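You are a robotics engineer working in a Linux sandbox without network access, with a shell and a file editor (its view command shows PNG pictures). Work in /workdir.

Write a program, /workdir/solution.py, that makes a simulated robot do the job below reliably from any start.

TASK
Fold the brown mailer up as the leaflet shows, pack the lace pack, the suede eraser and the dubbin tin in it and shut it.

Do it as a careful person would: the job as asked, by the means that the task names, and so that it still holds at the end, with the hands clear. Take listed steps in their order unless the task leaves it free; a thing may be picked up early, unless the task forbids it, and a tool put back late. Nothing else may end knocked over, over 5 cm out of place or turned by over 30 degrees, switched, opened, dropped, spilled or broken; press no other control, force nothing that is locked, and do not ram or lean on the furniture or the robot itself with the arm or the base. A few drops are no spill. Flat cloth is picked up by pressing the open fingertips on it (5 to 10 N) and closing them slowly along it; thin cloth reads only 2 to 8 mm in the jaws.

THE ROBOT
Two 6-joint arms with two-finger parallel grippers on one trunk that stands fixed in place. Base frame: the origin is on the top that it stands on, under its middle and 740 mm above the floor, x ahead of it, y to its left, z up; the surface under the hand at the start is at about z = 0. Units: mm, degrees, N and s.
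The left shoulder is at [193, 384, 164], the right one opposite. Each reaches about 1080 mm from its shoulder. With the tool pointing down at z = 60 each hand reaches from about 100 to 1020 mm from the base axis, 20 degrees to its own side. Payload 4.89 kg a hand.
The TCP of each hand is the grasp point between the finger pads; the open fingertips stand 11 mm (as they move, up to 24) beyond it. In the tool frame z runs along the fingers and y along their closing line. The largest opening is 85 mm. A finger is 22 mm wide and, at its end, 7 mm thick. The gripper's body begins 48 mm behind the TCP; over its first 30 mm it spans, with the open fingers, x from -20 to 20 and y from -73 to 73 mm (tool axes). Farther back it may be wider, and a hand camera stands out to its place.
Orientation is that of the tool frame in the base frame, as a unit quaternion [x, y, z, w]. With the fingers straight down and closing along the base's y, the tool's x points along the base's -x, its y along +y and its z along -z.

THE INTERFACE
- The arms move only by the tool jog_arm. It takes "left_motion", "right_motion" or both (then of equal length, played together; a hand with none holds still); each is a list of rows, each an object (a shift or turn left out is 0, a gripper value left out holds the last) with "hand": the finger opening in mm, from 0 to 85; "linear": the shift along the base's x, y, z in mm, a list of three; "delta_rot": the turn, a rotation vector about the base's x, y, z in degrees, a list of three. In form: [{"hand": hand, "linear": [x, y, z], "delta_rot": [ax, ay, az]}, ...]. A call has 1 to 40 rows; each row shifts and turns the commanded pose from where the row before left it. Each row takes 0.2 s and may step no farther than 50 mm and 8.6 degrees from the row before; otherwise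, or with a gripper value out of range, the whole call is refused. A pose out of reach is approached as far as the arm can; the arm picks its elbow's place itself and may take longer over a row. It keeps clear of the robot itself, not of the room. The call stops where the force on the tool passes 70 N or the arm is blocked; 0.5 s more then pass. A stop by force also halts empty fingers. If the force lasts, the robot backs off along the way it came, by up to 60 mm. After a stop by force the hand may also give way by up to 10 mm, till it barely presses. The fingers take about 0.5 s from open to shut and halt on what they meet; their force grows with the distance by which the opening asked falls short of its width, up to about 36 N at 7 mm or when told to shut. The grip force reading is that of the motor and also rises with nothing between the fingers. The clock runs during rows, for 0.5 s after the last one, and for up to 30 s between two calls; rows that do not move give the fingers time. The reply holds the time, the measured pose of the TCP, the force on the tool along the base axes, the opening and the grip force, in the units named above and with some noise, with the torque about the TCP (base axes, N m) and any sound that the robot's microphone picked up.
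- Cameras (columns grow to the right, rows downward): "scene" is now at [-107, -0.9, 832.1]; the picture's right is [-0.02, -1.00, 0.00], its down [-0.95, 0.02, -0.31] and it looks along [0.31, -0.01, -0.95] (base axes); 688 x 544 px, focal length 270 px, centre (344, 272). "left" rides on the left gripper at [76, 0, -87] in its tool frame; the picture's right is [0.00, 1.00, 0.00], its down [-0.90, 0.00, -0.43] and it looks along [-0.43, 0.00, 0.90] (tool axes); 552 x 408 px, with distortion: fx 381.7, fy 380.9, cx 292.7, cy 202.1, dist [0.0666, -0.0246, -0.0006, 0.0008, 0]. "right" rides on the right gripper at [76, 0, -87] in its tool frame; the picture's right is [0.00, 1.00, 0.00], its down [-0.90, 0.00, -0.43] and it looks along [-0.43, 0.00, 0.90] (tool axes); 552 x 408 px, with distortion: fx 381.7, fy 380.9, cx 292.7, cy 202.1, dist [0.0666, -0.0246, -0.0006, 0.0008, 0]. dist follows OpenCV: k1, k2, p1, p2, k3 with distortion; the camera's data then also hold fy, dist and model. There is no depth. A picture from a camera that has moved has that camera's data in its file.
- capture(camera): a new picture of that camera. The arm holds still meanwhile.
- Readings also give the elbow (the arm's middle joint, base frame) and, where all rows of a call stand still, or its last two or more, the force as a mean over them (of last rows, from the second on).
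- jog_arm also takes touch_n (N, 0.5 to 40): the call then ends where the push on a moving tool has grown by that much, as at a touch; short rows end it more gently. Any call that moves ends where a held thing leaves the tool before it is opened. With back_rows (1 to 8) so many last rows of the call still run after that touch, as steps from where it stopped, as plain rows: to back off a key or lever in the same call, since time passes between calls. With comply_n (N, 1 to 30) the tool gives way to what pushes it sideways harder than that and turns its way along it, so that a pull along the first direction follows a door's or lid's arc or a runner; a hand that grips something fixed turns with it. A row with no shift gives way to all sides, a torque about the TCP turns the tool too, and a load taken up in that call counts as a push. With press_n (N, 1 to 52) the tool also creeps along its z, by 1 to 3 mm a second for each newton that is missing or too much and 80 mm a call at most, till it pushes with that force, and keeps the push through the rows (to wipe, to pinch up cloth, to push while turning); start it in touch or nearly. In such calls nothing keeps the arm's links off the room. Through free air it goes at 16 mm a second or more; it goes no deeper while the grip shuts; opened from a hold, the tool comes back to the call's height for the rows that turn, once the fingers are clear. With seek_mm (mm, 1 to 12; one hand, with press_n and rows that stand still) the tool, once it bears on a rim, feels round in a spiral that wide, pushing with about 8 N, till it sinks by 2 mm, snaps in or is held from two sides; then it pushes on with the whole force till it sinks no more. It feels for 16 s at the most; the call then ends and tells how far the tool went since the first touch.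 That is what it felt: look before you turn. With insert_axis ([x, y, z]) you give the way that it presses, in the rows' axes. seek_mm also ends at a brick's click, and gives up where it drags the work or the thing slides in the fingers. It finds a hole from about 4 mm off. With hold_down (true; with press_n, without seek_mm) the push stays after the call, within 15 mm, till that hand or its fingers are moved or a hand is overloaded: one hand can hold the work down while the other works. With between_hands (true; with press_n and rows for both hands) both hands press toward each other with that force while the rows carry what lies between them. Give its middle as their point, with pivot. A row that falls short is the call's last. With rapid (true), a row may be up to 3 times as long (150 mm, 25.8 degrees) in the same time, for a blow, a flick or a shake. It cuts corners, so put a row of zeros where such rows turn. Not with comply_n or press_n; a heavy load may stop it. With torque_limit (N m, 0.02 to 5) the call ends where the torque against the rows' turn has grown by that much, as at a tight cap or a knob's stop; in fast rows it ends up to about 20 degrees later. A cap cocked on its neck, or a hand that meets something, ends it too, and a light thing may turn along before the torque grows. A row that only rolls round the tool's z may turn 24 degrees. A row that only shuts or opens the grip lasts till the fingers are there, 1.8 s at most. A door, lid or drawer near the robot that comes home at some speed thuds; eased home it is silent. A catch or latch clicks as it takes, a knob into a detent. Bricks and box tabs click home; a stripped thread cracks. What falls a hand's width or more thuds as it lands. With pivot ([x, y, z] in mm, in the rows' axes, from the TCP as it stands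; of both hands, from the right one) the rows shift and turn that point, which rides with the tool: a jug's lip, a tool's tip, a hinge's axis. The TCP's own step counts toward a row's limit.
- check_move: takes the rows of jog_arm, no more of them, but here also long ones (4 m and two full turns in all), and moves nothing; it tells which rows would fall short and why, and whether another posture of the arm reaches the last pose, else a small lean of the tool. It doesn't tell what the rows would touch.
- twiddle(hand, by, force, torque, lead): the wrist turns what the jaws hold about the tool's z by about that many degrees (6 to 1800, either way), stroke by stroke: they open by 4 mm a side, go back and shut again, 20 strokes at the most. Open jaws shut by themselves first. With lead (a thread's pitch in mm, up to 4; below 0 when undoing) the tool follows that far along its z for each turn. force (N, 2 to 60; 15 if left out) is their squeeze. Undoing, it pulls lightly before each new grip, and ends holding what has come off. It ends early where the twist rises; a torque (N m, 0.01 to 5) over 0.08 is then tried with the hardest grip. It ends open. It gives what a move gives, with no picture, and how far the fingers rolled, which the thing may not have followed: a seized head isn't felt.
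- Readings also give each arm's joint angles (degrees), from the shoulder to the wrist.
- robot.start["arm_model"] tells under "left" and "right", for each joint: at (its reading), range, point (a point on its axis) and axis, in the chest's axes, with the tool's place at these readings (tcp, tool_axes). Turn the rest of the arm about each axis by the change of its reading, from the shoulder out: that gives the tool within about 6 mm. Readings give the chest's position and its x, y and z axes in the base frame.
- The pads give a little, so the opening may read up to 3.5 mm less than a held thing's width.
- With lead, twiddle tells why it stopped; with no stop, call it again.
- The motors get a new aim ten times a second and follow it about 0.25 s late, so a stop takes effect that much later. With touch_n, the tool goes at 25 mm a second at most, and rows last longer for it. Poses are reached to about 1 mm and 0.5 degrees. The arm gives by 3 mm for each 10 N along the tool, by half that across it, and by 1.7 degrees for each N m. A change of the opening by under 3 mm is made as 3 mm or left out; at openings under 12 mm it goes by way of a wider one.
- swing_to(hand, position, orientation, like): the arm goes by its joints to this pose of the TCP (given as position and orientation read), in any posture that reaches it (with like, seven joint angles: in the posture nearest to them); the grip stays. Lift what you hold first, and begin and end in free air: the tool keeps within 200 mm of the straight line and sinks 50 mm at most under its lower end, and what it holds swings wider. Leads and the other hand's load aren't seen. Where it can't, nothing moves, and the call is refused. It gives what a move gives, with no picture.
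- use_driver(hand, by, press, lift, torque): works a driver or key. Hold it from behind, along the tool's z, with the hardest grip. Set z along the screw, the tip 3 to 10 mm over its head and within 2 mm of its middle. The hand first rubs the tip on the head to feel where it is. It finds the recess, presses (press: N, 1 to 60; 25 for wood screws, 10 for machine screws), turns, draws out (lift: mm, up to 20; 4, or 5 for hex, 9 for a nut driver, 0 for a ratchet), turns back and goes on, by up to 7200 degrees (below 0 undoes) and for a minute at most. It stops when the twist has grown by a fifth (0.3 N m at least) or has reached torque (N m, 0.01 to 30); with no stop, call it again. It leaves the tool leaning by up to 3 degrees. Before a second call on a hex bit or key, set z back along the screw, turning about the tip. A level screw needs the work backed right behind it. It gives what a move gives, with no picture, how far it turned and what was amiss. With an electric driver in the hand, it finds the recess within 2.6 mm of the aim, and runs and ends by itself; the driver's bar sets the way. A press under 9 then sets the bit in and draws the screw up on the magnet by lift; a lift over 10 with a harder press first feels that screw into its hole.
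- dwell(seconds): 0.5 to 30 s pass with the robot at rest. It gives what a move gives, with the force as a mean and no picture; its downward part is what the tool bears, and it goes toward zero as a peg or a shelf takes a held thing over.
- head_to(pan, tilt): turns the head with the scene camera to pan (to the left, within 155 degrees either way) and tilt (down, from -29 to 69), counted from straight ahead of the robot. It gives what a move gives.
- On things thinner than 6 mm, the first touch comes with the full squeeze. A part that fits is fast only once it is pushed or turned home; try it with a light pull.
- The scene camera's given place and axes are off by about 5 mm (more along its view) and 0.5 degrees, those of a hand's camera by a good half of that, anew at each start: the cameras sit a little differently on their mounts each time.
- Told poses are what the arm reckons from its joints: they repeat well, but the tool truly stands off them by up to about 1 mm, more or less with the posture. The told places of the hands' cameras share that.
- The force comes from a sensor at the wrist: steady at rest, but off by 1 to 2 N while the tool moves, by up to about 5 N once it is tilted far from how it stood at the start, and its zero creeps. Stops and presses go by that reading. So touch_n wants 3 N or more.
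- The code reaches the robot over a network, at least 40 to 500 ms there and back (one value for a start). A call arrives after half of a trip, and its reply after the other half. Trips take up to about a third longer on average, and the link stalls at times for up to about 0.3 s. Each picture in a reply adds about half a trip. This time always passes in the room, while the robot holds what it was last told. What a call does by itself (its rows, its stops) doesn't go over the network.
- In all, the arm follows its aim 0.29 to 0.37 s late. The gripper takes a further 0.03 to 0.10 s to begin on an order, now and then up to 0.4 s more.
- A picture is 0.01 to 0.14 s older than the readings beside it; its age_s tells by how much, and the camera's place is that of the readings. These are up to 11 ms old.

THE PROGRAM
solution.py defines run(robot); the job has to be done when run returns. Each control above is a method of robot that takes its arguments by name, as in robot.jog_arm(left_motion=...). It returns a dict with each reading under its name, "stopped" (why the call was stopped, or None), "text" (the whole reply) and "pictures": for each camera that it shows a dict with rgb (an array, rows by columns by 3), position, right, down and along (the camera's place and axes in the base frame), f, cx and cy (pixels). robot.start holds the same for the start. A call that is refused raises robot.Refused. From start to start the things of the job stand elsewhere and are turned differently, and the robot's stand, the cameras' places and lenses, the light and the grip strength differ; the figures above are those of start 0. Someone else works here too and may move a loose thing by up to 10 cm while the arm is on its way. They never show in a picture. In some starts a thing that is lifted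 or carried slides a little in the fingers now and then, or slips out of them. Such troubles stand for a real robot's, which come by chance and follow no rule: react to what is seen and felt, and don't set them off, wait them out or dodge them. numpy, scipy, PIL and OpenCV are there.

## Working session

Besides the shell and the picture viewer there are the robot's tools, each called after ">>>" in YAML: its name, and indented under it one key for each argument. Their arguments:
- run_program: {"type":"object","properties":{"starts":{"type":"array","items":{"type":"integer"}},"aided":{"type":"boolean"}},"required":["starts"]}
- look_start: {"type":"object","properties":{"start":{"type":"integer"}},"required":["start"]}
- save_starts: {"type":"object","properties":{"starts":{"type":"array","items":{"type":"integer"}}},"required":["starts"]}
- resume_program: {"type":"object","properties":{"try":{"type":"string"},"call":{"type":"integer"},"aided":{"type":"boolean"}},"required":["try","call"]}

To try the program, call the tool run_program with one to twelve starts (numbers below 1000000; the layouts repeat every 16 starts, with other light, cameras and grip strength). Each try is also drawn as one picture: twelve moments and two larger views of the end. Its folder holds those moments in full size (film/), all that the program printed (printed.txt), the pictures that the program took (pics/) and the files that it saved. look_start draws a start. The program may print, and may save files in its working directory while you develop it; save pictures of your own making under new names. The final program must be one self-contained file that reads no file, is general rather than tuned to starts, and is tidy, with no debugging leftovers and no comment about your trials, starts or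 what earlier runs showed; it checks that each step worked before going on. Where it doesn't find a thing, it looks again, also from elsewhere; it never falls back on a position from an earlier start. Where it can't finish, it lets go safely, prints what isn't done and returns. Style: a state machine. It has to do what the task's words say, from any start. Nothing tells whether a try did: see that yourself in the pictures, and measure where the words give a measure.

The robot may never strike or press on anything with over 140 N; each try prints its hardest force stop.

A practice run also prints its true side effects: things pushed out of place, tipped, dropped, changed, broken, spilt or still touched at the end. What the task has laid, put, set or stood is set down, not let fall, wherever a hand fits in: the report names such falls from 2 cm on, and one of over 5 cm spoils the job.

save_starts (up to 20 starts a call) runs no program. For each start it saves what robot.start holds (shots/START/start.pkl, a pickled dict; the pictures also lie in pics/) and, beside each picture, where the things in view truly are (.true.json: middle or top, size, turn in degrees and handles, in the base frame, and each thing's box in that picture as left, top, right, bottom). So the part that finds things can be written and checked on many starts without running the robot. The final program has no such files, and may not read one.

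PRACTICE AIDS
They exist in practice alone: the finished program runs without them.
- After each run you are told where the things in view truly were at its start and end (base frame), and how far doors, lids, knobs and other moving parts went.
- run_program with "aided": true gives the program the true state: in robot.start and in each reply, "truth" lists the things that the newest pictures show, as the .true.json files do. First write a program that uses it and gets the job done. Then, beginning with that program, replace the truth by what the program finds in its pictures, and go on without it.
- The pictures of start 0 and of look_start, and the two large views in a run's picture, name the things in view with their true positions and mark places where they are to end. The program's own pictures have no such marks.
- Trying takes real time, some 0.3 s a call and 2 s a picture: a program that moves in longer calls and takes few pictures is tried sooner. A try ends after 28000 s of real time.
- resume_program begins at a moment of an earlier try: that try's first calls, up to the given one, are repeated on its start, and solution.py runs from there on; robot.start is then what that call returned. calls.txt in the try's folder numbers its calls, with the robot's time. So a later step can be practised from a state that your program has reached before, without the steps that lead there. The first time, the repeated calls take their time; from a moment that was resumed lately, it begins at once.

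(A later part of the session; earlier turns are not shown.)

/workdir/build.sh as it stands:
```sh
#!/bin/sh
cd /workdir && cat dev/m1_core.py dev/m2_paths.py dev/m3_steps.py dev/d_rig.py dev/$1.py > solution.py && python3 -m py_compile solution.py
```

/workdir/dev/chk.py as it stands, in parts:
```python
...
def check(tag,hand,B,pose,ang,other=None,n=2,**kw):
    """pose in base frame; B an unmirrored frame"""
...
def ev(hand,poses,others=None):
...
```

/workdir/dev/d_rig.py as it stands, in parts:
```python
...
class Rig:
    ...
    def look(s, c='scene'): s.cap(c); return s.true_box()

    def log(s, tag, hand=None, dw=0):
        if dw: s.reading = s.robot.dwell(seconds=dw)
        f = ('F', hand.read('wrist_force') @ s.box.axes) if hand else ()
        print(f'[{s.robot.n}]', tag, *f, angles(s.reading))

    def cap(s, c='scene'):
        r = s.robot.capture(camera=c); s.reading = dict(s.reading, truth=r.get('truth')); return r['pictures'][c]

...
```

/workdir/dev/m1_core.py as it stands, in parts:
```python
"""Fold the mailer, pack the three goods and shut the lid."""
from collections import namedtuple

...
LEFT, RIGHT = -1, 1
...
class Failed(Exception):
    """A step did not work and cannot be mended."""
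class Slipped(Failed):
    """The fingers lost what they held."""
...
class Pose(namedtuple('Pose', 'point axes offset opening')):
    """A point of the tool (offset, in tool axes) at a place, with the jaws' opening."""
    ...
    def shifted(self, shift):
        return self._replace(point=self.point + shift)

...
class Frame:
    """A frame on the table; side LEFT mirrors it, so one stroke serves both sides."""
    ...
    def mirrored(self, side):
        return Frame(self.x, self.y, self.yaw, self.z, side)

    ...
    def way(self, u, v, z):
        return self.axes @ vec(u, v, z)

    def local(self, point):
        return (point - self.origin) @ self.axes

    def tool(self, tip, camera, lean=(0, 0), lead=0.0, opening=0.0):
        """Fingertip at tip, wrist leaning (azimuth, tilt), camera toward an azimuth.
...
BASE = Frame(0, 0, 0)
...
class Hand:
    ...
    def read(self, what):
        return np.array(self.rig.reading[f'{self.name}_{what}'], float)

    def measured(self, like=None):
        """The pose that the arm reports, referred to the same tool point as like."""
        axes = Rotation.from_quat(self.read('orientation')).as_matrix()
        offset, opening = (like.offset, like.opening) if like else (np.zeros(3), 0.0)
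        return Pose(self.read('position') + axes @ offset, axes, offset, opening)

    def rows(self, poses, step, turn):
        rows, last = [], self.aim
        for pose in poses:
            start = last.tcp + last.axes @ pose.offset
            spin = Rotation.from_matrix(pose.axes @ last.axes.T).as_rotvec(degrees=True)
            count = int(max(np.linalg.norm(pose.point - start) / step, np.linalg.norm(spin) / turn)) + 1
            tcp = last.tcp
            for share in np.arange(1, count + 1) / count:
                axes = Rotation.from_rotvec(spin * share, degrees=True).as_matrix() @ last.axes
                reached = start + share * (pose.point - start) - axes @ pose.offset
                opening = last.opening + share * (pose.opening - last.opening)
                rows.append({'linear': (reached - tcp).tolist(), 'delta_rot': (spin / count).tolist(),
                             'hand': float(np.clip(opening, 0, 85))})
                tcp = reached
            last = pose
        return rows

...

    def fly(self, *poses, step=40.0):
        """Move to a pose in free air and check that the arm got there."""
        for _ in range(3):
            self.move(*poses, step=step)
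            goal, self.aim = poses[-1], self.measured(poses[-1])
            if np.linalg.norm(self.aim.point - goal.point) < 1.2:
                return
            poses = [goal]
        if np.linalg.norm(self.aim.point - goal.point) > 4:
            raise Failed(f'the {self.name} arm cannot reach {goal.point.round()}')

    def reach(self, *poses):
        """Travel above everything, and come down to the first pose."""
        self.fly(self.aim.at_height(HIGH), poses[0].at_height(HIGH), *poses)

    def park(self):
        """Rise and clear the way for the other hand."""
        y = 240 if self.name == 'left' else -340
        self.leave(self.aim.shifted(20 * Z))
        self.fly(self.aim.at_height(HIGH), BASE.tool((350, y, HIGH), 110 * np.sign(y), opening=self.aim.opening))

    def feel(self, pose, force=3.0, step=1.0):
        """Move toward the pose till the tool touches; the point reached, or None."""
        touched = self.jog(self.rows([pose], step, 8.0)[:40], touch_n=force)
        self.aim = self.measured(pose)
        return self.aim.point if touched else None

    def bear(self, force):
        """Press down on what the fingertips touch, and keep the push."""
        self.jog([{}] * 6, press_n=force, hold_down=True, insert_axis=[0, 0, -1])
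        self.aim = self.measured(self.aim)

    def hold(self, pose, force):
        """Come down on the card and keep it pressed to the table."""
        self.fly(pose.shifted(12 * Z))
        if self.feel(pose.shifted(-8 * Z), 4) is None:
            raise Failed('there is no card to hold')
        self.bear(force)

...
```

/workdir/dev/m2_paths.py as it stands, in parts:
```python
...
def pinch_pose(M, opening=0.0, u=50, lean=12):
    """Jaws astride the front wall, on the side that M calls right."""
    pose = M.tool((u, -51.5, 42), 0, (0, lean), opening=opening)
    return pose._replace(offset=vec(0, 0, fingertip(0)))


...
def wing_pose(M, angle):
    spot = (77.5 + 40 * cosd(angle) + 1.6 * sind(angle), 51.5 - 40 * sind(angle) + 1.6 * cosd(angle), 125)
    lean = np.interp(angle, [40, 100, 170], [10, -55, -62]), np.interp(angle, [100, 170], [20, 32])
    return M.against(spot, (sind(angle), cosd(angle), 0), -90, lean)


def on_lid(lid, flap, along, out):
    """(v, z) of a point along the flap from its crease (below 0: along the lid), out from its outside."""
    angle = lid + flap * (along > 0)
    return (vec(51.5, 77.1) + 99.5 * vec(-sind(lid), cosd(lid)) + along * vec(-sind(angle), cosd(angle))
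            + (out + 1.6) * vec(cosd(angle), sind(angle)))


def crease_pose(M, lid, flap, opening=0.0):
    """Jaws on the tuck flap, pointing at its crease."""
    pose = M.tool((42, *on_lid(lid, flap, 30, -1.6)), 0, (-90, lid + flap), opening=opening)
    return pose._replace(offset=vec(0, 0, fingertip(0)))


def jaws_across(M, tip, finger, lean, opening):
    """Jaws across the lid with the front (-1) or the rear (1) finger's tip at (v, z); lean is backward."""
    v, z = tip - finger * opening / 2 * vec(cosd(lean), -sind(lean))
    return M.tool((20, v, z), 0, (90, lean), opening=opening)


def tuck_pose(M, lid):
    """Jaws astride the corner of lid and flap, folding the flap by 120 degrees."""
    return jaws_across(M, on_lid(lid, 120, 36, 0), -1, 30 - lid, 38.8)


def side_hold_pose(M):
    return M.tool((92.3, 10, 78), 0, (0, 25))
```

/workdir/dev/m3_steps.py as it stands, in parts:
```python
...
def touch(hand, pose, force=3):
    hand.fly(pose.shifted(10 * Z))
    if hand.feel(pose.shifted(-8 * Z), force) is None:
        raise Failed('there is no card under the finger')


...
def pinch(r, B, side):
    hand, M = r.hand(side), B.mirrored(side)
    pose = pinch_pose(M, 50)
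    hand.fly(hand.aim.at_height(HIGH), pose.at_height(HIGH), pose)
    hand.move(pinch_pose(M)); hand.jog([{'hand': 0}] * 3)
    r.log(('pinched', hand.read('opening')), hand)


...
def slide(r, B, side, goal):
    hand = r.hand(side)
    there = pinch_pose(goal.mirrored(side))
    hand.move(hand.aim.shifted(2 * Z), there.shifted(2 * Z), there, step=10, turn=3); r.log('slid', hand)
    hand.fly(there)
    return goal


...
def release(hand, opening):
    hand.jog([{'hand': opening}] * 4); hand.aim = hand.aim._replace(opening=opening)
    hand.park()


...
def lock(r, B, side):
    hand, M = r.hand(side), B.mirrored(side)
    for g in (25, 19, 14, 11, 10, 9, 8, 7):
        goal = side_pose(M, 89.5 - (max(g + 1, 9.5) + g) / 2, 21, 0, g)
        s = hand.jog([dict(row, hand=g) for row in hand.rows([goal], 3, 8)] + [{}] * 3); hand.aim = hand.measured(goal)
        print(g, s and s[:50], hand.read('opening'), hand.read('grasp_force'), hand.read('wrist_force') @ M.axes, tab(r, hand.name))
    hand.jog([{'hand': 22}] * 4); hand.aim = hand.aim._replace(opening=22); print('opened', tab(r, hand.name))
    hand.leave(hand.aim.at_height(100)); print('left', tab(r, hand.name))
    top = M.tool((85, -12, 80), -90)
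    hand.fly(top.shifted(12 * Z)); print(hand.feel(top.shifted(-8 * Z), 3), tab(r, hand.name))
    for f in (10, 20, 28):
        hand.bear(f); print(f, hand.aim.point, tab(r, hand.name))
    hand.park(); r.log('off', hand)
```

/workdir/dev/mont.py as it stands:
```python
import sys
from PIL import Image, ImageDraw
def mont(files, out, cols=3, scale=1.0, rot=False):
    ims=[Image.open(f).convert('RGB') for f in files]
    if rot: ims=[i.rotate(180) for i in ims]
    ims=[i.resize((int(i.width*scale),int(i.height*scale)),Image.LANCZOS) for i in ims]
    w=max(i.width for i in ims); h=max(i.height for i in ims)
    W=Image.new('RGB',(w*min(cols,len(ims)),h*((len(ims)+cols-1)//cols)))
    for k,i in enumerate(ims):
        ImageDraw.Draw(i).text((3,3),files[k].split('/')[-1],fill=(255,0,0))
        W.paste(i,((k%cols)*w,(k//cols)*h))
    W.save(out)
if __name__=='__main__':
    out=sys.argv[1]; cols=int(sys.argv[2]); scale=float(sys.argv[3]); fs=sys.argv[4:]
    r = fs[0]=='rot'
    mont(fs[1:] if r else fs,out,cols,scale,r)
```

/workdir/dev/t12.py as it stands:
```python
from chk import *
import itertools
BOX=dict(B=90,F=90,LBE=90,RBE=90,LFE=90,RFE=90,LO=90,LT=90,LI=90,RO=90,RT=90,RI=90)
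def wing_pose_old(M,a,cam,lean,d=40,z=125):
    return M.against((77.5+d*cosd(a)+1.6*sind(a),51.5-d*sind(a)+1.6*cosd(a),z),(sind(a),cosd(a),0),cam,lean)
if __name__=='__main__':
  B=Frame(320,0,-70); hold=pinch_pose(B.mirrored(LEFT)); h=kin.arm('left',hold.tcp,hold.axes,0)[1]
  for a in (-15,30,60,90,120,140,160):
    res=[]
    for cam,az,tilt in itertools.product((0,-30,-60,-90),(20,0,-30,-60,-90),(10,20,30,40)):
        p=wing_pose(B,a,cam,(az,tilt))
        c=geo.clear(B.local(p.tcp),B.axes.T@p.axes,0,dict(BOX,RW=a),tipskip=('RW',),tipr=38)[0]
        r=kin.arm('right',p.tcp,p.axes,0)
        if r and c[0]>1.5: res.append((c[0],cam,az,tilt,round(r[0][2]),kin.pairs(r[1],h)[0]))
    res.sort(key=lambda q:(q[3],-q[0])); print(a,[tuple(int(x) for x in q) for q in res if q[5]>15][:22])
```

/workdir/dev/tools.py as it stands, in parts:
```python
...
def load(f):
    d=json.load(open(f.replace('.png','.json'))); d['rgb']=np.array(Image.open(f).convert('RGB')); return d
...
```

```bash
cd /workdir
python3 - <<'EOF'
s=open('dev/m1_core.py').read()
a=s.index('    def rows(self, poses, step, turn):'); b=s.index('    def fly(self')
s=s[:a]+'''    def track(self, poses, step, turn):
        """Poses on the way through the given ones, one for each row."""
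        track, last = [], self.aim
        for pose in poses:
            start = last.tcp + last.axes @ pose.offset
            spin = Rotation.from_matrix(pose.axes @ last.axes.T).as_rotvec(degrees=True)
            count = int(max(np.linalg.norm(pose.point - start) / step, np.linalg.norm(spin) / turn)) + 1
            for share in np.arange(1, count + 1) / count:
                track.append(Pose(start + share * (pose.point - start),
                                  Rotation.from_rotvec(spin * share, degrees=True).as_matrix() @ last.axes,
                                  pose.offset, last.opening + share * (pose.opening - last.opening)))
            last = pose
        return track

    def rows(self, track):
        return [{'linear': (pose.tcp - last.tcp).tolist(),
                 'delta_rot': Rotation.from_matrix(pose.axes @ last.axes.T).as_rotvec(degrees=True).tolist(),
                 'hand': float(np.clip(pose.opening, 0, 85))}
                for last, pose in zip([self.aim] + track, track)]

    def jog(self, rows, **options):
        self.rig.reading = self.rig.robot.jog_arm(**{self.name + '_motion': rows}, **options)
        return self.rig.reading['stopped']

    def move(self, *poses, step=40.0, turn=8.0, holding=False):
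        """Follow the poses, step mm a row. Card that leaves the jaws matters only when holding."""
        track = self.track(poses, step, turn)
        while track:
            part, track = track[:40], track[40:]
            stopped = self.jog(self.rows(part))
            if not stopped:
                self.aim = part[-1]
                continue
            row = re.search(r'row (\\d+)', stopped)
            done = min(int(row.group(1)), len(part)) if row else len(part)
            self.aim = self.measured(part[done - 1])
            if 'left the tool' not in stopped:
                raise Failed(f'the {self.name} arm {stopped}')
            if holding:
                raise Slipped(f'the {self.name} hand lost its hold')
            track = self.track(part[done:] + track or part[-1:], step, turn)

    def grip(self, opening):
        """Set the jaws and wait for them."""
        self.jog([{'hand': opening}] * 4)
        self.aim = self.aim._replace(opening=opening)
        return float(self.read('opening'))

    def leave(self, pose, step=20.0):
        """Draw away from what the fingers touch."""
        self.fly(pose, step=step)

'''+s[b:]
s=s.replace("touched = self.jog(self.rows([pose], step, 8.0)[:40], touch_n=force)","touched = self.jog(self.rows(self.track([pose], step, 8.0)[:40]), touch_n=force)")
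s=s.replace('from collections import namedtuple','import re\nfrom collections import namedtuple')
open('dev/m1_core.py','w').write(s)
s=open('dev/m3_steps.py').read()
s=s.replace("hand.rows([goal], 3, 8)","hand.rows(hand.track([goal], 3, 8))")
s+='''

def wing(r, B, side, top=184):
    hand, M = r.hand(side), B.mirrored(side)
    hand.reach(wing_pose(M, -25))
    hand.move(*[wing_pose(M, a) for a in np.linspace(-20, top, 30)], step=10); r.log(top, hand)
    hand.move(*[wing_pose(M, a) for a in np.linspace(top, 70, 14)], step=10); r.log('back', hand, 1)
    hand.park()


def pinch2(r, B, side):
    hand, M = r.hand(side), B.mirrored(side)
    hand.reach(pinch_pose(M, 30, 38, 8))
    hand.move(pinch_pose(M, 0, 38, 8)); hand.grip(0)
    r.log(('pinched', hand.read('opening')), hand)


def flap(r, B):
    R = r.right
    R.reach(crease_pose(B, -3, 3, 70))
    R.move(crease_pose(B, -3, 3)); R.grip(0); r.log(('pinched', R.read('opening')), R)
    path = [(-3, 3), (-15, 30), (-28, 60), (-38, 85), (-42, 105)]
    R.move(*[crease_pose(B, *q) for a, b in zip(path, path[1:]) for q in np.linspace(a, b, 8)], step=8, turn=4); r.log('top', R)
    R.move(*[crease_pose(B, *q) for q in np.linspace(path[-1], (5, 45), 16)], step=8, turn=4)
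    R.grip(40); r.log('open', R)
    R.leave(R.aim.shifted(-50 * R.aim.axes[:, 2])); R.park()
'''
open('dev/m3_steps.py','w').write(s)
EOF
cat > dev/e17.py <<'EOF'
def run(robot):
    r = Rig(robot); L, R = r.left, r.right
    R.aim = R.aim._replace(opening=0); L.aim = L.aim._replace(opening=0)
    B = r.look()
    pinch(r, B, RIGHT)
    B = slide(r, B, RIGHT, Frame(315, -20, -82)); r.look()
    wing(r, B, LEFT)
    release(R, 30); B = r.look(); R.aim = R.aim._replace(opening=0)
    pinch2(r, B, LEFT)
    wing(r, B, RIGHT); r.look()
    flap(r, B); M = B.mirrored(LEFT)
    L.grip(25)
    L.leave(L.aim.shifted(M.way(0, -3, 45)))
    L.fly(L.aim.shifted(M.way(0, -40, 10)), L.aim.shifted(M.way(90, -40, 30)))
    L.hold(side_hold_pose(M), 22); r.look(); r.log('held', L)
    front = lambda l, f, lean, g: jaws_across(B, on_lid(l, f, 36, 0), -1, lean, g)
    rear = lambda l, d, lean, g: jaws_across(B, on_lid(l, 0, -d, 0), 1, lean, g)
    R.reach(front(-8, 30, 24, 80))
    path = [(-8, 30, 24, 80), (0, 52, 24, 80), (8, 75, 24, 80), (10, 95, 22, 70), (10, 110, 20, 52), (10, 120, 20, 38.8)]
    R.move(*[front(*q) for a, b in zip(path, path[1:]) for q in np.linspace(a, b, 6)], step=6, turn=4); r.log('folded', R)
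    for a, b in ((10, 30), (30, 45), (45, 54), (54, 62)):
        R.move(*[tuck_pose(B, q) for q in np.linspace(a, b, 6)], step=6, turn=4); r.log(b, R)
    r.cap('right')
    path = [(62, 36, -32, 38.8), (66, 36, -5, 62), (78, 30, 0, 62), (86, 25, 0, 62), (90, 25, 0, 62)]
    for a, b in zip(path, path[1:]):
        R.move(*[rear(*q) for q in np.linspace(a, b, 6)], step=6, turn=4); r.log(b, R)
    for f in (6, 12):
        R.bear(f); r.log((f, B.local(R.aim.point)), R)
    R.leave(R.aim.shifted(10 * Z)); r.cap(); r.log('off', R, 2)
    R.park(); r.cap(); r.log('off', R, 2)
    L.park(); r.cap(); r.log('off', R, 5)
EOF
./build.sh e17
```

```text
(no output)
```

>>> resume_program:
  try: "040_start0"
  call: 277
  aided: true

```text
start 0: the program ran to its end; ended at 729 s after 71 calls; force stops 0; side effects: none; picture: runs/044_start0/film.png
truly, at the start (base frame, mm): brown mailer middle [152.0, -126.0, 2.0], turned -92.0 degrees; lace pack middle [188.0, 274.0, 12.0], turned -89.0 degrees; brown mailer inside top [156.0, -126.0, 3.0], turned -92.0 degrees; suede eraser middle [132.0, 271.0, 12.0], turned -84.0 degrees; dubbin tin middle [64.0, 267.0, 13.0], turned -87.0 degrees; mailer leaflet middle [542.0, -4.0, 133.0], turned -85.0 degrees; brown mailer left lid wing middle [332.0, -29.0, 2.0], turned to 0.0 degrees (shut 90.0, open 0.0); brown mailer left back ear middle [244.0, -22.0, 2.0], turned to 0.0 degrees (shut 90.0, open 0.0); orange t-shirt middle [351.0, 300.0, 30.0], its own corners (two of the hem, then the upper outer ends) [[274.0, 321.0, 2.0], [340.0, 271.0, 4.0], [339.0, 214.0, 1.0], [296.0, 389.0, 1.0]], the middle of its top edge [450.0, 275.0, 9.0], 18% lying open; brown mailer tuck flap middle [412.0, -137.0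, 2.0], turned to -0.0 degrees (shut 90.0, open 0.0); brown mailer lid middle [329.0, -133.0, 2.0], turned to -0.0 degrees (shut 90.0, open 0.0); brown mailer left inner wall middle [161.0, 81.0, 2.0], turned to 0.0 degrees (shut 90.0, open 0.0); brown mailer left wall top middle [159.0, 41.0, 2.0], turned to 0.0 degrees (shut 90.0, open 0.0); brown mailer left outer wall middle [158.0, 0.0, 2.0], turned to -0.0 degrees (shut 90.0, open 0.0); brown mailer back wall middle [241.0, -129.0, 2.0], turned to -0.0 degrees (shut 90.0, open 0.0); door middle [664.0, 950.0, 259.0], turned to 0.0 degrees (shut 0.0, open 100.0)
truly, at the end (base frame, mm): brown mailer middle [315.0, -21.0, 2.0], turned -83.0 degrees; lace pack middle [188.0, 274.0, 12.0], turned -89.0 degrees; suede eraser middle [132.0, 271.0, 12.0], turned -84.0 degrees; dubbin tin middle [64.0, 267.0, 13.0], turned -87.0 degrees; orange t-shirt middle [351.0, 300.0, 30.0], its own corners (two of the hem, then the upper outer ends) [[274.0, 321.0, 2.0], [340.0, 271.0, 4.0], [339.0, 214.0, 1.0], [296.0, 389.0, 1.0]], the middle of its top edge [450.0, 275.0, 9.0], 18% lying open; brown mailer left wall top middle [305.0, 63.0, 77.0], turned to 89.6 degrees (shut 90.0, open 0.0); yellow t-shirt middle [317.0, -507.0, 30.0], its own corners (two of the hem, then the upper outer ends) [[283.0, -579.0, 2.0], [343.0, -523.0, 4.0], [399.0, -533.0, 1.0], [220.0, -545.0, 1.0]], the middle of its top edge [359.0, -414.0, 9.0], 18% lying open; brown mailer left lid wing middle [308.0, 56.0, 47.0], turned to 89.9 degrees (shut 90.0, open 0.0); brown mailer left outer wall middle [304.0, 67.0, 39.0], turned to 89.6 degrees (shut 90.0, open 0.0); brown mailer right wall top middle [326.0, -106.0, 76.0], turned to 93.2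 degrees (shut 90.0, open 0.0); brown mailer left inner wall middle [305.0, 60.0, 40.0], turned to 89.9 degrees (shut 90.0, open 0.0); brown mailer right outer wall middle [326.0, -109.0, 39.0], turned to 89.7 degrees (shut 90.0, open 0.0); brown mailer lid middle [315.0, -21.0, 74.0], turned to 91.4 degrees (shut 90.0, open 0.0); brown mailer right lid wing middle [327.0, -97.0, 47.0], turned to 90.2 degrees (shut 90.0, open 0.0); brown mailer right front ear middle [297.0, -109.0, 38.0], turned to 89.5 degrees (shut 90.0, open 0.0); brown mailer right inner wall middle [325.0, -102.0, 40.0], turned to 86.2 degrees (shut 90.0, open 0.0)
truly, parts that move: brown mailer left lid wing turns from 90 (shut) to 0 (open) degrees: 0 at the start, 0 to 172 on the way, 89.9 at the end; brown mailer left back ear turns from 90 (shut) to 0 (open) degrees: 0 at the start, 0 to 0 on the way, 0 at the end; brown mailer tuck flap turns from 90 (shut) to 0 (open) degrees: -0 at the start, -0 to 118.6 on the way, 88.3 at the end; brown mailer lid turns from 90 (shut) to 0 (open) degrees: -0 at the start, -34.2 to 91.5 on the way, 91.4 at the end; brown mailer left inner wall turns from 90 (shut) to 0 (open) degrees: 0 at the start, 0 to 89.9 on the way, 89.9 at the end; brown mailer left wall top turns from 90 (shut) to 0 (open) degrees: 0 at the start, 0 to 90.1 on the way, 89.6 at the end; brown mailer left outer wall turns from 90 (shut) to 0 (open) degrees: -0 at the start, -0 to 90.3 on the way, 89.6 at the end; brown mailer back wall turns from 90 (shut) to 0 (open) degrees: -0 at the start, -0 to 91 on the way, 91 at the end
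.1  0.6  0. ] M[315.0, -20.0, 2.0] y-82.0 t0 | BW=89 FW=90 LFE=90 LIW=90 LLW=90 LOW=90 LWT=90 L=-1 RFE=90 RLW=90 TF=2
[31] top F [-2.2 -1.1  7. ] M[316.0, -20.0, 2.0] y-82.0 t0 | BW=87 FW=89 LFE=90 LIW=90 LLW=90 LOW=90 LWT=90 L=-34 RLW=90 RWT=94 TF=102
[33] open F [-0.3 -0.2  0.4] M[315.0, -20.0, 2.0] y-82.0 t0 | BW=91 FW=90 LFE=90 LIW=90 LLW=90 LOW=90 LWT=90 L=-6 RFE=90 RLW=90 TF=47
[45] held F [-1.4 -5.8 21.5] M[315.0, -20.0, 2.0] y-82.0 t0 | BW=91 FW=90 LFE=90 LIW=90 LLW=90 LOW=90 LWT=90 L=-6 RLW=90 RWT=93 TF=47
[47] folded F [1.3 1.1 2.8] M[316.0, -20.0, 2.0] y-82.0 t0 | BW=91 FW=90 LFE=90 LIW=90 LLW=90 LOW=90 LWT=90 L=7 RLW=90 RWT=93 TF=116
[48] 30 F [0.1 3.6 1.4] M[315.0, -21.0, 2.0] y-83.0 t0 | BW=91 FW=90 LFE=90 LIW=90 LLW=90 LOW=90 LWT=90 L=25 RLW=90 RWT=93 TF=118
[49] 45 F [0.8 1.6 3. ] M[315.0, -21.0, 2.0] y-83.0 t0 | FW=90 LFE=90 LIW=90 LLW=90 LOW=90 LWT=90 L=40 RIW=86 RLW=90 RWT=93 TF=119
[50] 54 F [0.4 0.5 4.1] M[315.0, -21.0, 2.0] y-83.0 t0 | FW=90 LFE=90 LIW=90 LLW=90 LOW=90 LWT=90 L=49 RIW=86 RLW=90 RWT=93 TF=119
[51] 62 F [-2.2 -2.   4. ] M[315.0, -21.0, 2.0] y-83.0 t0 | FW=90 LFE=90 LIW=90 LLW=90 LOW=90 LWT=90 L=58 RFE=90 RLW=90 RWT=93 TF=118
[53] (66, 36, -5, 62) F [0.2 3.4 2.4] M[315.0, -21.0, 2.0] y-83.0 t0 | FW=89 LIW=90 LLW=90 LOW=90 LWT=90 L=63 RFE=90 RIW=86 RLW=90 RWT=93 TF=108
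[54] (78, 30, 0, 62) F [0.9 3.3 2.6] M[315.0, -21.0, 2.0] y-83.0 t0 | FW=89 LIW=90 LLW=90 LOW=90 LWT=90 L=75 RFE=90 RIW=86 RLW=90 RWT=93 TF=102
[55] (86, 25, 0, 62) F [-0.   1.9  2.7] M[315.0, -21.0, 2.0] y-83.0 t0 | FW=89 LIW=90 LLW=90 LOW=90 LWT=90 L=84 RFE=90 RIW=86 RLW=90 RWT=93 TF=95
[56] (90, 25, 0, 62) F [-1.1  1.   2.3] M[315.0, -21.0, 2.0] y-83.0 t0 | FW=89 LIW=90 LLW=90 LOW=90 LWT=90 L=87 RFE=90 RIW=86 RLW=90 RWT=93 TF=92
[57] (6, array([ 20. , -53.7,  75.4])) F [-0.2  1.   2.3] M[315.0, -21.0, 2.0] y-83.0 t0 | FW=89 LIW=90 LLW=90 LOW=90 LWT=90 L=90 RFE=90 RIW=86 RLW=90 RWT=93 TF=89
[58] (12, array([ 20.3, -51.3,  73.6])) F [ 2.5  3.5 11.8] M[315.0, -21.0, 2.0] y-83.0 t0 | FW=89 LIW=90 LLW=90 LOW=90 LWT=90 L=92 RFE=90 RIW=86 RLW=90 RWT=93 TF=88
[62] off F [-0.1  0.9 -0.4] M[315.0, -21.0, 2.0] y-83.0 t0 | FW=89 LIW=90 LLW=90 LOW=90 LWT=90 L=91 RFE=90 RIW=86 RLW=90 ROW=90 RWT=93 TF=88
[66] off F [-0.6  0.1  0. ] M[315.0, -21.0, 2.0] y-83.0 t0 | BW=91 FW=89 LIW=90 LLW=90 LOW=90 LWT=90 L=91 RIW=86 RLW=90 ROW=90 RWT=93 TF=88
[71] off F [-0.7  0.4 -0.1] M[315.0, -21.0, 2.0] y-83.0 t0 | LIW=90 LLW=90 LOW=90 LWT=90 L=91 RFE=90 RIW=86 RLW=90 ROW=90 RWT=93
```

```bash
cd /workdir; head -8 runs/044_start0/printed.txt
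```

```text
[4] ('pinched', array(3.)) F [-0.4  0.6  0.4] M[292.0, 10.0, 2.0] y-85.0 t0 | BW=89 FW=90 LFE=90 LIW=89 LWT=90 RFE=90 RIW=85 ROW=90 RWT=94
[5] slid F [-0.8  1.3  2. ] M[315.0, -20.0, 2.0] y-82.0 t0 | BW=89 FW=90 LFE=90 LIW=89 LWT=90 RFE=90 RIW=85 ROW=90 RWT=94
[9] 184 F [-0.5 -1.   0.8] M[316.0, -21.0, 2.0] y-83.0 t0 | BW=89 FW=90 LIW=90 LLW=172 LWT=90 L=-4 RFE=90 RIW=86 ROW=90 RWT=94 TF=1
[11] back F [ 1.4 -0.4  0.4] M[315.0, -20.0, 2.0] y-82.0 t0 | BW=89 FW=90 LIW=90 LLW=90 LOW=90 LWT=90 L=-2 RFE=90 RIW=86 ROW=90 RWT=94
[20] ('pinched', array(3.)) F [ 0.2 -1.1  1.4] M[315.0, -20.0, 2.0] y-82.0 t0 | BW=89 FW=90 LFE=90 LIW=90 LLW=90 LOW=90 LWT=90 L=-1 RFE=90 RIW=86 RWT=94
[22] 184 F [ 0.1 -1.6  0.5] M[316.0, -19.0, 2.0] y-82.0 t0 | BW=89 FW=90 LFE=90 LIW=90 LLW=90 LOW=90 LWT=90 L=-4 RLW=172 RWT=94 TF=1
[24] back F [-0.9  0.9 -0.1] M[315.0, -20.0, 2.0] y-82.0 t0 | BW=89 FW=90 LFE=90 LIW=90 LLW=90 LOW=90 LWT=90 RIW=86 RLW=90 ROW=90 RWT=94
[30] ('pinched', array(3.)) F [-0.1  0.6  0. ] M[315.0, -20.0, 2.0] y-82.0 t0 | BW=89 FW=90 LFE=90 LIW=90 LLW=90 LOW=90 LWT=90 L=-1 RFE=90 RLW=90 TF=2
```

```bash
cd /workdir
ls runs/*/pics/*_right.png runs/*/pics/*_left.png | awk -F/ '{print $2}' | uniq -c | tr '\n' ' '; ls runs | head -8; python3 dev/mont.py tmp/m.png 4 0.6 $(for k in 1 2 3 5 6 8 9 11 12 13 14 15; do ls shots/$k/pics/*right.png; done)
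```

```text
      2 002_start1      13 003_start0       3 004_start0       8 005_start0       4 006_start0       4 007_start0       1 008_start0       1 009_start0       1 010_start0       4 011_start0       5 012_start7       2 013_start0       2 015_start0       2 019_start0       2 020_start0       2 022_start0       2 023_start0       1 031_start0       1 033_start0       1 035_start0       1 038_start0       1 039_start0       1 040_start0       1 042_start0       2 043_start0       1 044_start0 002_start1
003_start0
004_start0
005_start0
006_start0
007_start0
008_start0
009_start0
```

View /workdir/tmp/m.png

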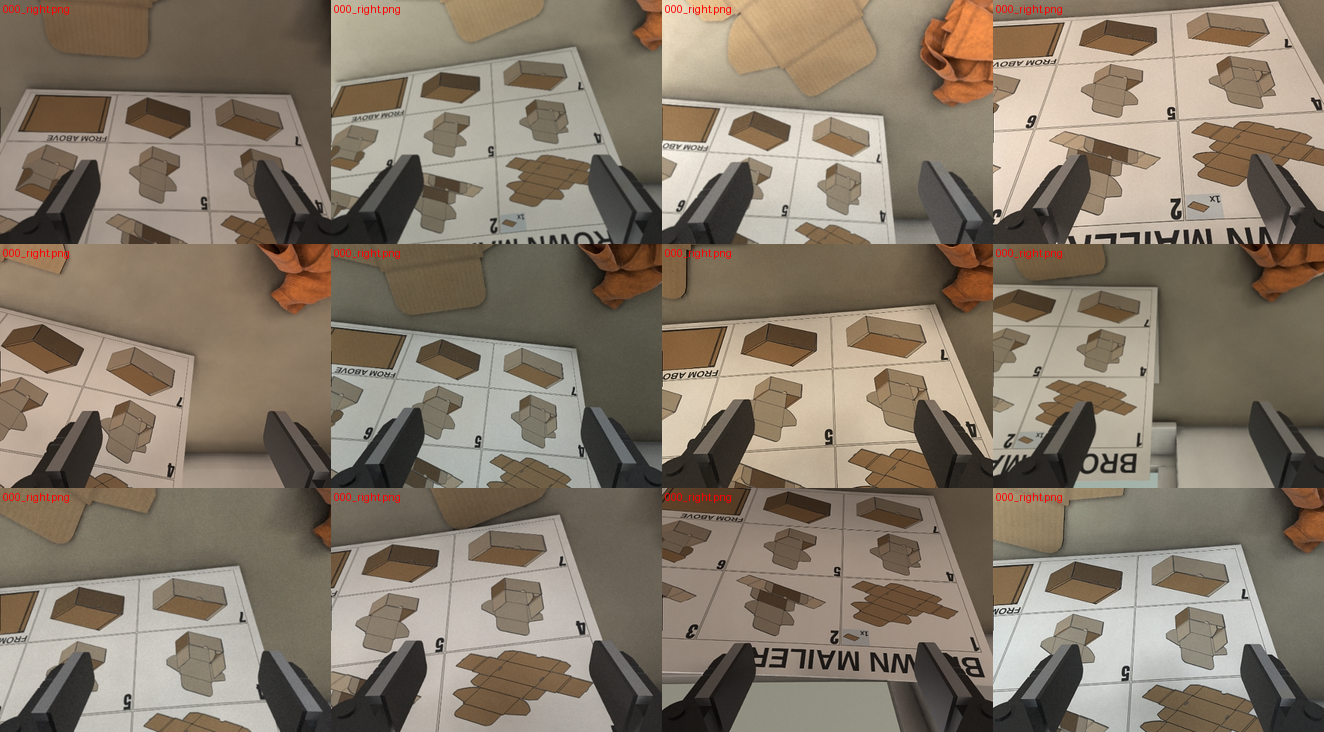

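```bash
cd /workdir && python3 dev/mont.py tmp/m.png 3 0.8 $(ls runs/003_start0/pics/*_right.png | sed -n '2p;3p') $(ls runs/012_start7/pics/*_right.png | sed -n '2p;3p') $(ls runs/023_start0/pics/*t.png runs/031_start0/pics/*t.png runs/033_start0/pics/*t.png runs/044_start0/pics/*t.png)
```

```text
(no output)
```

View /workdir/tmp/m.png

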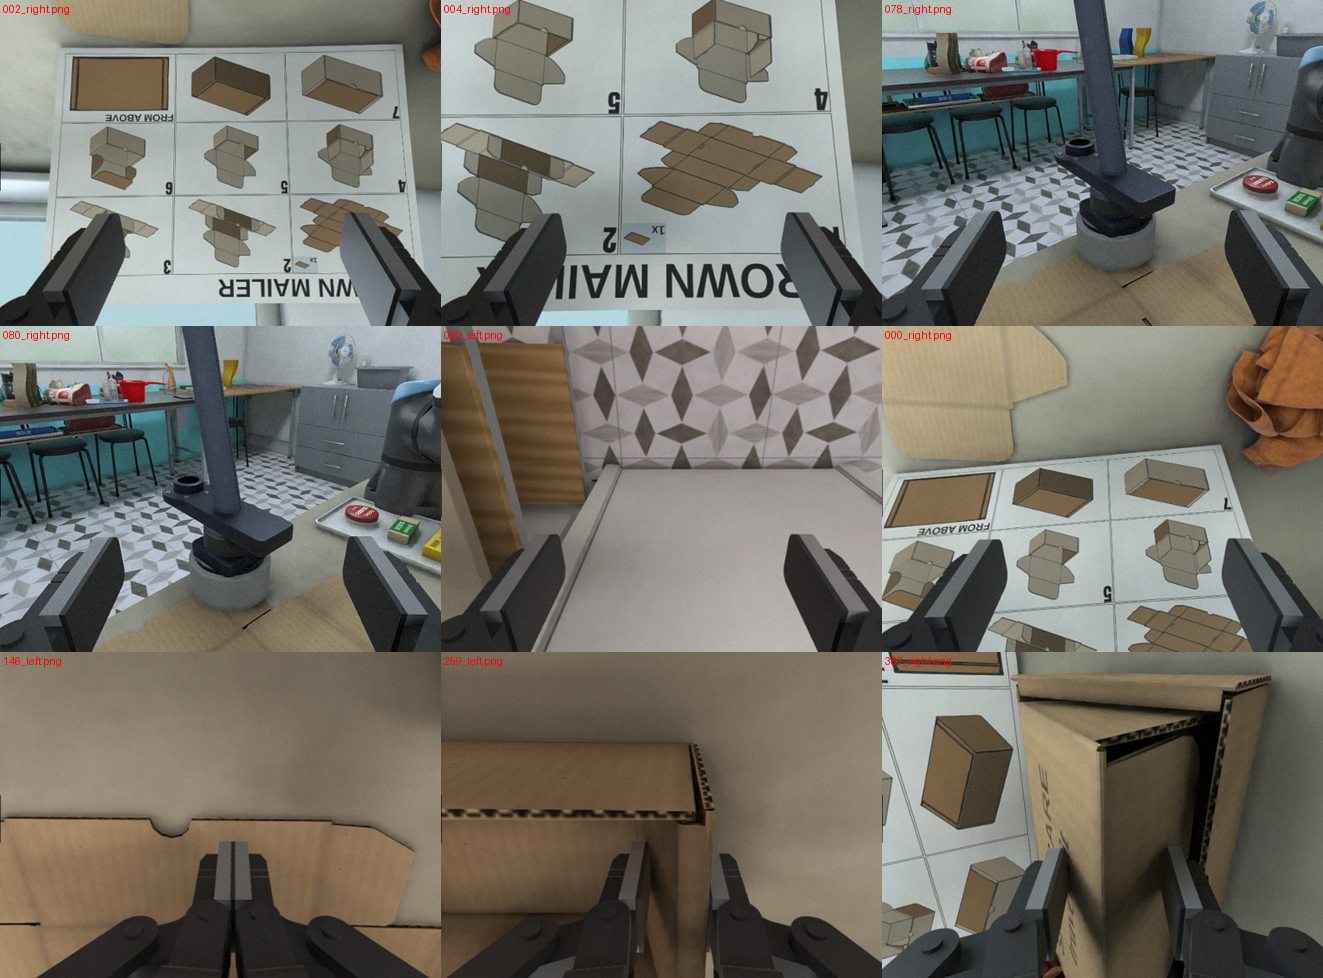

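```bash
cd /workdir && python3 - <<'EOF'
import json,glob,pickle,numpy as np
for k in range(16):
    T={}
    for f in glob.glob(f'shots/{k}/pics/*.true.json'):
        d=json.load(open(f)); d=d if isinstance(d,list) else d.get('things',d)
        for t in d: T[t['name']]=t
    s=pickle.load(open(f'shots/{k}/start.pkl','rb'))
    print(k,[(n[:4],[int(x) for x in T[n]['centre']],int(T[n]['yaw']),[int(x) for x in T[n]['size']]) for n in ('lace pack','suede eraser','dubbin tin') if n in T], np.round(s['left_position']).astype(int))
print(sorted(T)); print({k:(v if k!='rgb' else 0) for k,v in s['pictures']['right'].items()}); print([k for k in s])
EOF
```

```text
0 [('lace', [188, 274, 12], -89, [90, 32, 17]), ('sued', [132, 271, 12], -84, [68, 29, 17]), ('dubb', [64, 267, 13], -87, [54, 54, 17])] [291 756 233]
1 [('lace', [190, 260, 12], -84, [90, 32, 17]), ('sued', [135, 253, 12], -79, [68, 29, 17]), ('dubb', [67, 243, 13], -82, [54, 54, 17])] [510 552 308]
2 [('lace', [188, 237, 12], -96, [90, 32, 17]), ('sued', [132, 241, 12], -91, [68, 29, 17]), ('dubb', [65, 246, 13], -94, [54, 54, 17])] [461 646 333]
3 [('lace', [153, 246, 12], -101, [90, 32, 17]), ('sued', [98, 255, 12], -96, [68, 29, 17]), ('dubb', [31, 265, 13], -99, [54, 54, 17])] [387 524 338]
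4 [('lace', [193, 256, 12], -91, [90, 32, 17]), ('sued', [137, 255, 12], -86, [68, 29, 17]), ('dubb', [69, 255, 13], -89, [54, 54, 17])] [434 481 290]
5 [('lace', [188, 251, 12], -84, [90, 32, 17]), ('sued', [133, 243, 12], -79, [68, 29, 17]), ('dubb', [65, 233, 13], -82, [54, 54, 17])] [409 448 322]
6 [('lace', [173, 254, 12], -86, [90, 32, 17]), ('sued', [117, 248, 12], -81, [68, 29, 17]), ('dubb', [50, 241, 13], -84, [54, 54, 17])] [388 561 314]
7 [('lace', [161, 284, 12], -90, [90, 32, 17]), ('sued', [105, 282, 12], -85, [68, 29, 17]), ('dubb', [37, 280, 13], -88, [54, 54, 17])] [307 779 257]
8 [('lace', [148, 282, 12], -91, [90, 32, 17]), ('sued', [92, 280, 12], -86, [68, 29, 17]), ('dubb', [24, 279, 13], -89, [54, 54, 17])] [445 596 241]
9 [('lace', [159, 259, 12], -78, [90, 32, 17]), ('sued', [105, 246, 12], -73, [68, 29, 17]), ('dubb', [39, 229, 13], -76, [54, 54, 17])] [402 551 239]
10 [('lace', [164, 253, 12], -97, [90, 32, 17]), ('sued', [109, 258, 12], -92, [68, 29, 17]), ('dubb', [41, 264, 13], -95, [54, 54, 17])] [474 514 239]
11 [('lace', [156, 244, 12], -106, [90, 32, 17]), ('sued', [102, 258, 12], -101, [68, 29, 17]), ('dubb', [36, 274, 13], -104, [54, 54, 17])] [424 563 310]
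12 [('lace', [164, 280, 12], -87, [90, 32, 17]), ('sued', [108, 275, 12], -82, [68, 29, 17]), ('dubb', [40, 268, 13], -85, [54, 54, 17])] [486 632 287]
13 [('lace', [195, 245, 12], -86, [90, 32, 17]), ('sued', [139, 240, 12], -81, [68, 29, 17]), ('dubb', [72, 233, 13], -84, [54, 54, 17])] [462 481 264]
14 [('lace', [189, 243, 12], -92, [90, 32, 17]), ('sued', [133, 243, 12], -87, [68, 29, 17]), ('dubb', [65, 243, 13], -90, [54, 54, 17])] [524 471 283]
15 [('lace', [183, 271, 12], -88, [90, 32, 17]), ('sued', [127, 267, 12], -83, [68, 29, 17]), ('dubb', [59, 262, 13], -86, [54, 54, 17])] [422 554 237]
['brown mailer', 'brown mailer back wall', 'brown mailer inside', 'brown mailer left back ear', 'brown mailer left inner wall', 'brown mailer left lid wing', 'brown mailer left outer wall', 'brown mailer left wall top', 'brown mailer lid', 'brown mailer right lid wing', 'brown mailer tuck flap', 'dubbin tin', 'lace pack', 'mailer leaflet', 'orange t-shirt', 'suede eraser']
{'position': array([393.8,  67.3, 331.1]), 'right': array([-9.e-04,  1.e+00,  5.e-04]), 'down': array([9.033e-01, 7.000e-04, 4.289e-01]), 'along': array([ 4.289e-01,  9.000e-04, -9.033e-01]), 'f': 381.7, 'cx': 292.7, 'cy': 202.1, 'fy': 380.9, 'dist': array([ 0.0666, -0.0246, -0.0006,  0.0008,  0.    ]), 'model': 'radial', 'age_s': 0.053, 'rgb': 0}
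['stopped', 'text', 'time_s', 'left_position', 'left_orientation', 'left_wrist_force', 'left_torque', 'left_opening', 'left_grasp_force', 'left_joint angles', 'left_elbow', 'right_position', 'right_orientation', 'right_wrist_force', 'right_torque', 'right_opening', 'right_grasp_force', 'right_joint angles', 'right_elbow', 'chest position', 'chest axes', 'pictures', 'arm_model']
```

```bash
cd /workdir/dev && cat > t16.py <<'EOF'
from chk import *
from t12 import BOX
ITEMS=[((188,274),-89),((195,245),-86),((161,284),-90),((148,282),-91),((92,280),-86),((139,240),-81),((24,279),-89),((39,229),-76),((36,274),-104),((31,265),-99)]
for park in ((290,770,300),(200,770,300)):
  Lp=BASE.tool(park,180)
  print(park,kin.arm('left',Lp.tcp,Lp.axes,0)[0].round())
  for (x,y),yaw in ITEMS:
    F=Frame(x,y,yaw)
    print((x,y),[ev('right',[F.tool((0,0,z),0,(0,lean),opening=g) for z in (7,60)],Lp) for lean,g in ((12,66),)])
B=Frame(315,-20,-82)
for u,v,z,az,t,g in ((-15,0,6,-90,12,40),(-15,3,6,-90,12,40),(15,12,6,-90,16,37),(0,0,9,-90,12,58),(0,-10,9,-90,12,58),(14,2,5,-90,12,0),(-32,2,5,-45,17,0),(-12,12,5,-90,16,0),(35,12,5,-130,21,0)):
    p=B.tool((u,v,z),-90,(az,t),opening=g)
    if az!=-90: p=p._replace(axes=p.axes)
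    check((u,v,g),'right',B,p,BOX,skip=('floor',),n=3)
EOF
python3 t16.py
```

```text
(290, 770, 300) [-75. -13. 105.  92.  90. -75.]
(188, 274) ['el96 s84 lf191 p97 o15']
(195, 245) ['el101 s84 lf178 p111 o42']
(161, 284) ['el95 s84 lf218 p89 o12']
(148, 282) ['el96 s84 lf230 p87 o17']
(92, 280) ['el97 s84 lf269 p83 o33']
(139, 240) ['el104 s84 lf229 p89 o60']
(24, 279) ['el97 s84 lf315 p52 o51']
(39, 229) ['el106 s84 lf301 p20 o97']
(36, 274) ['el98 s84 lf316 p49 o54']
(31, 265) ['el100 s84 lf316 p39 o63']
(200, 770, 300) [-89. -19. 109.  90.  90. -89.]
(188, 274) ['el96 s84 lf191 p97 o45']
(195, 245) ['el101 s84 lf178 p111 o72']
(161, 284) ['el95 s84 lf218 p89 o40']
(148, 282) ['el96 s84 lf230 p87 o43']
(92, 280) ['el97 s84 lf269 p83 o45']
(139, 240) ['el104 s84 lf229 p89 o83']
(24, 279) ['el97 s84 lf315 p52 o51']
(39, 229) ['el106 s84 lf301 p20 o97']
(36, 274) ['el98 s84 lf316 p49 o54']
(31, 265) ['el100 s84 lf316 p39 o63']
(-15, 0, 40) r el130 q6 97 q7 38 self(84.0, 'w3-fa') post127.0 leaf107 low166 [(1.9, 'LI', 'link'), (3.5, 'LT', 'link'), (5.4, 'LFE', 'link')] 
(-15, 3, 40) r el130 q6 97 q7 38 self(84.0, 'w3-fa') post130.0 leaf104 low166 [(1.9, 'LI', 'link'), (3.5, 'LT', 'link'), (5.4, 'LFE', 'link')] 
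(15, 12, 37) r el135 q6 99 q7 35 self(83.0, 'w3-fa') post142.0 leaf92 low163 [(0.7, 'RT', 'link'), (2.3, 'RI', 'link'), (4.2, 'RFE', 'link')] 
(0, 0, 58) r el132 q6 97 q7 37 self(84.0, 'w3-fa') post132.0 leaf105 low166 [(13.1, 'LI', 'link'), (13.1, 'RI', 'link'), (13.6, 'LT', 'link')] 
(0, -10, 58) r el133 q6 97 q7 37 self(84.0, 'w3-fa') post122.0 leaf115 low166 [(5.0, 'F', 'palm'), (13.1, 'LI', 'link'), (13.1, 'RI', 'link')] 
(14, 2, 0) r el134 q6 97 q7 35 self(84.0, 'w3-fa') post137.0 leaf105 low166 [(6.2, 'RT', 'link'), (6.5, 'RI', 'link'), (9.7, 'RFE', 'link')] 
(-32, 2, 0) r el135 q6 87 q7 36 self(84.0, 'w3-fa') post130.0 leaf105 low162 [(11.8, 'LI', 'link'), (11.9, 'LT', 'link'), (13.9, 'F', 'palm')] 
(-12, 12, 0) r el131 q6 100 q7 38 self(83.0, 'w3-fa') post133.0 leaf95 low163 [(5.9, 'LI', 'link'), (6.7, 'LT', 'link'), (9.7, 'LFE', 'link')] 
(35, 12, 0) r el130 q6 111 q7 38 self(78.0, 'w3-fa') post141.0 leaf92 low157 [(10.1, 'RI', 'link'), (10.2, 'RT', 'link'), (13.1, 'lid', 'lamp')] 
```

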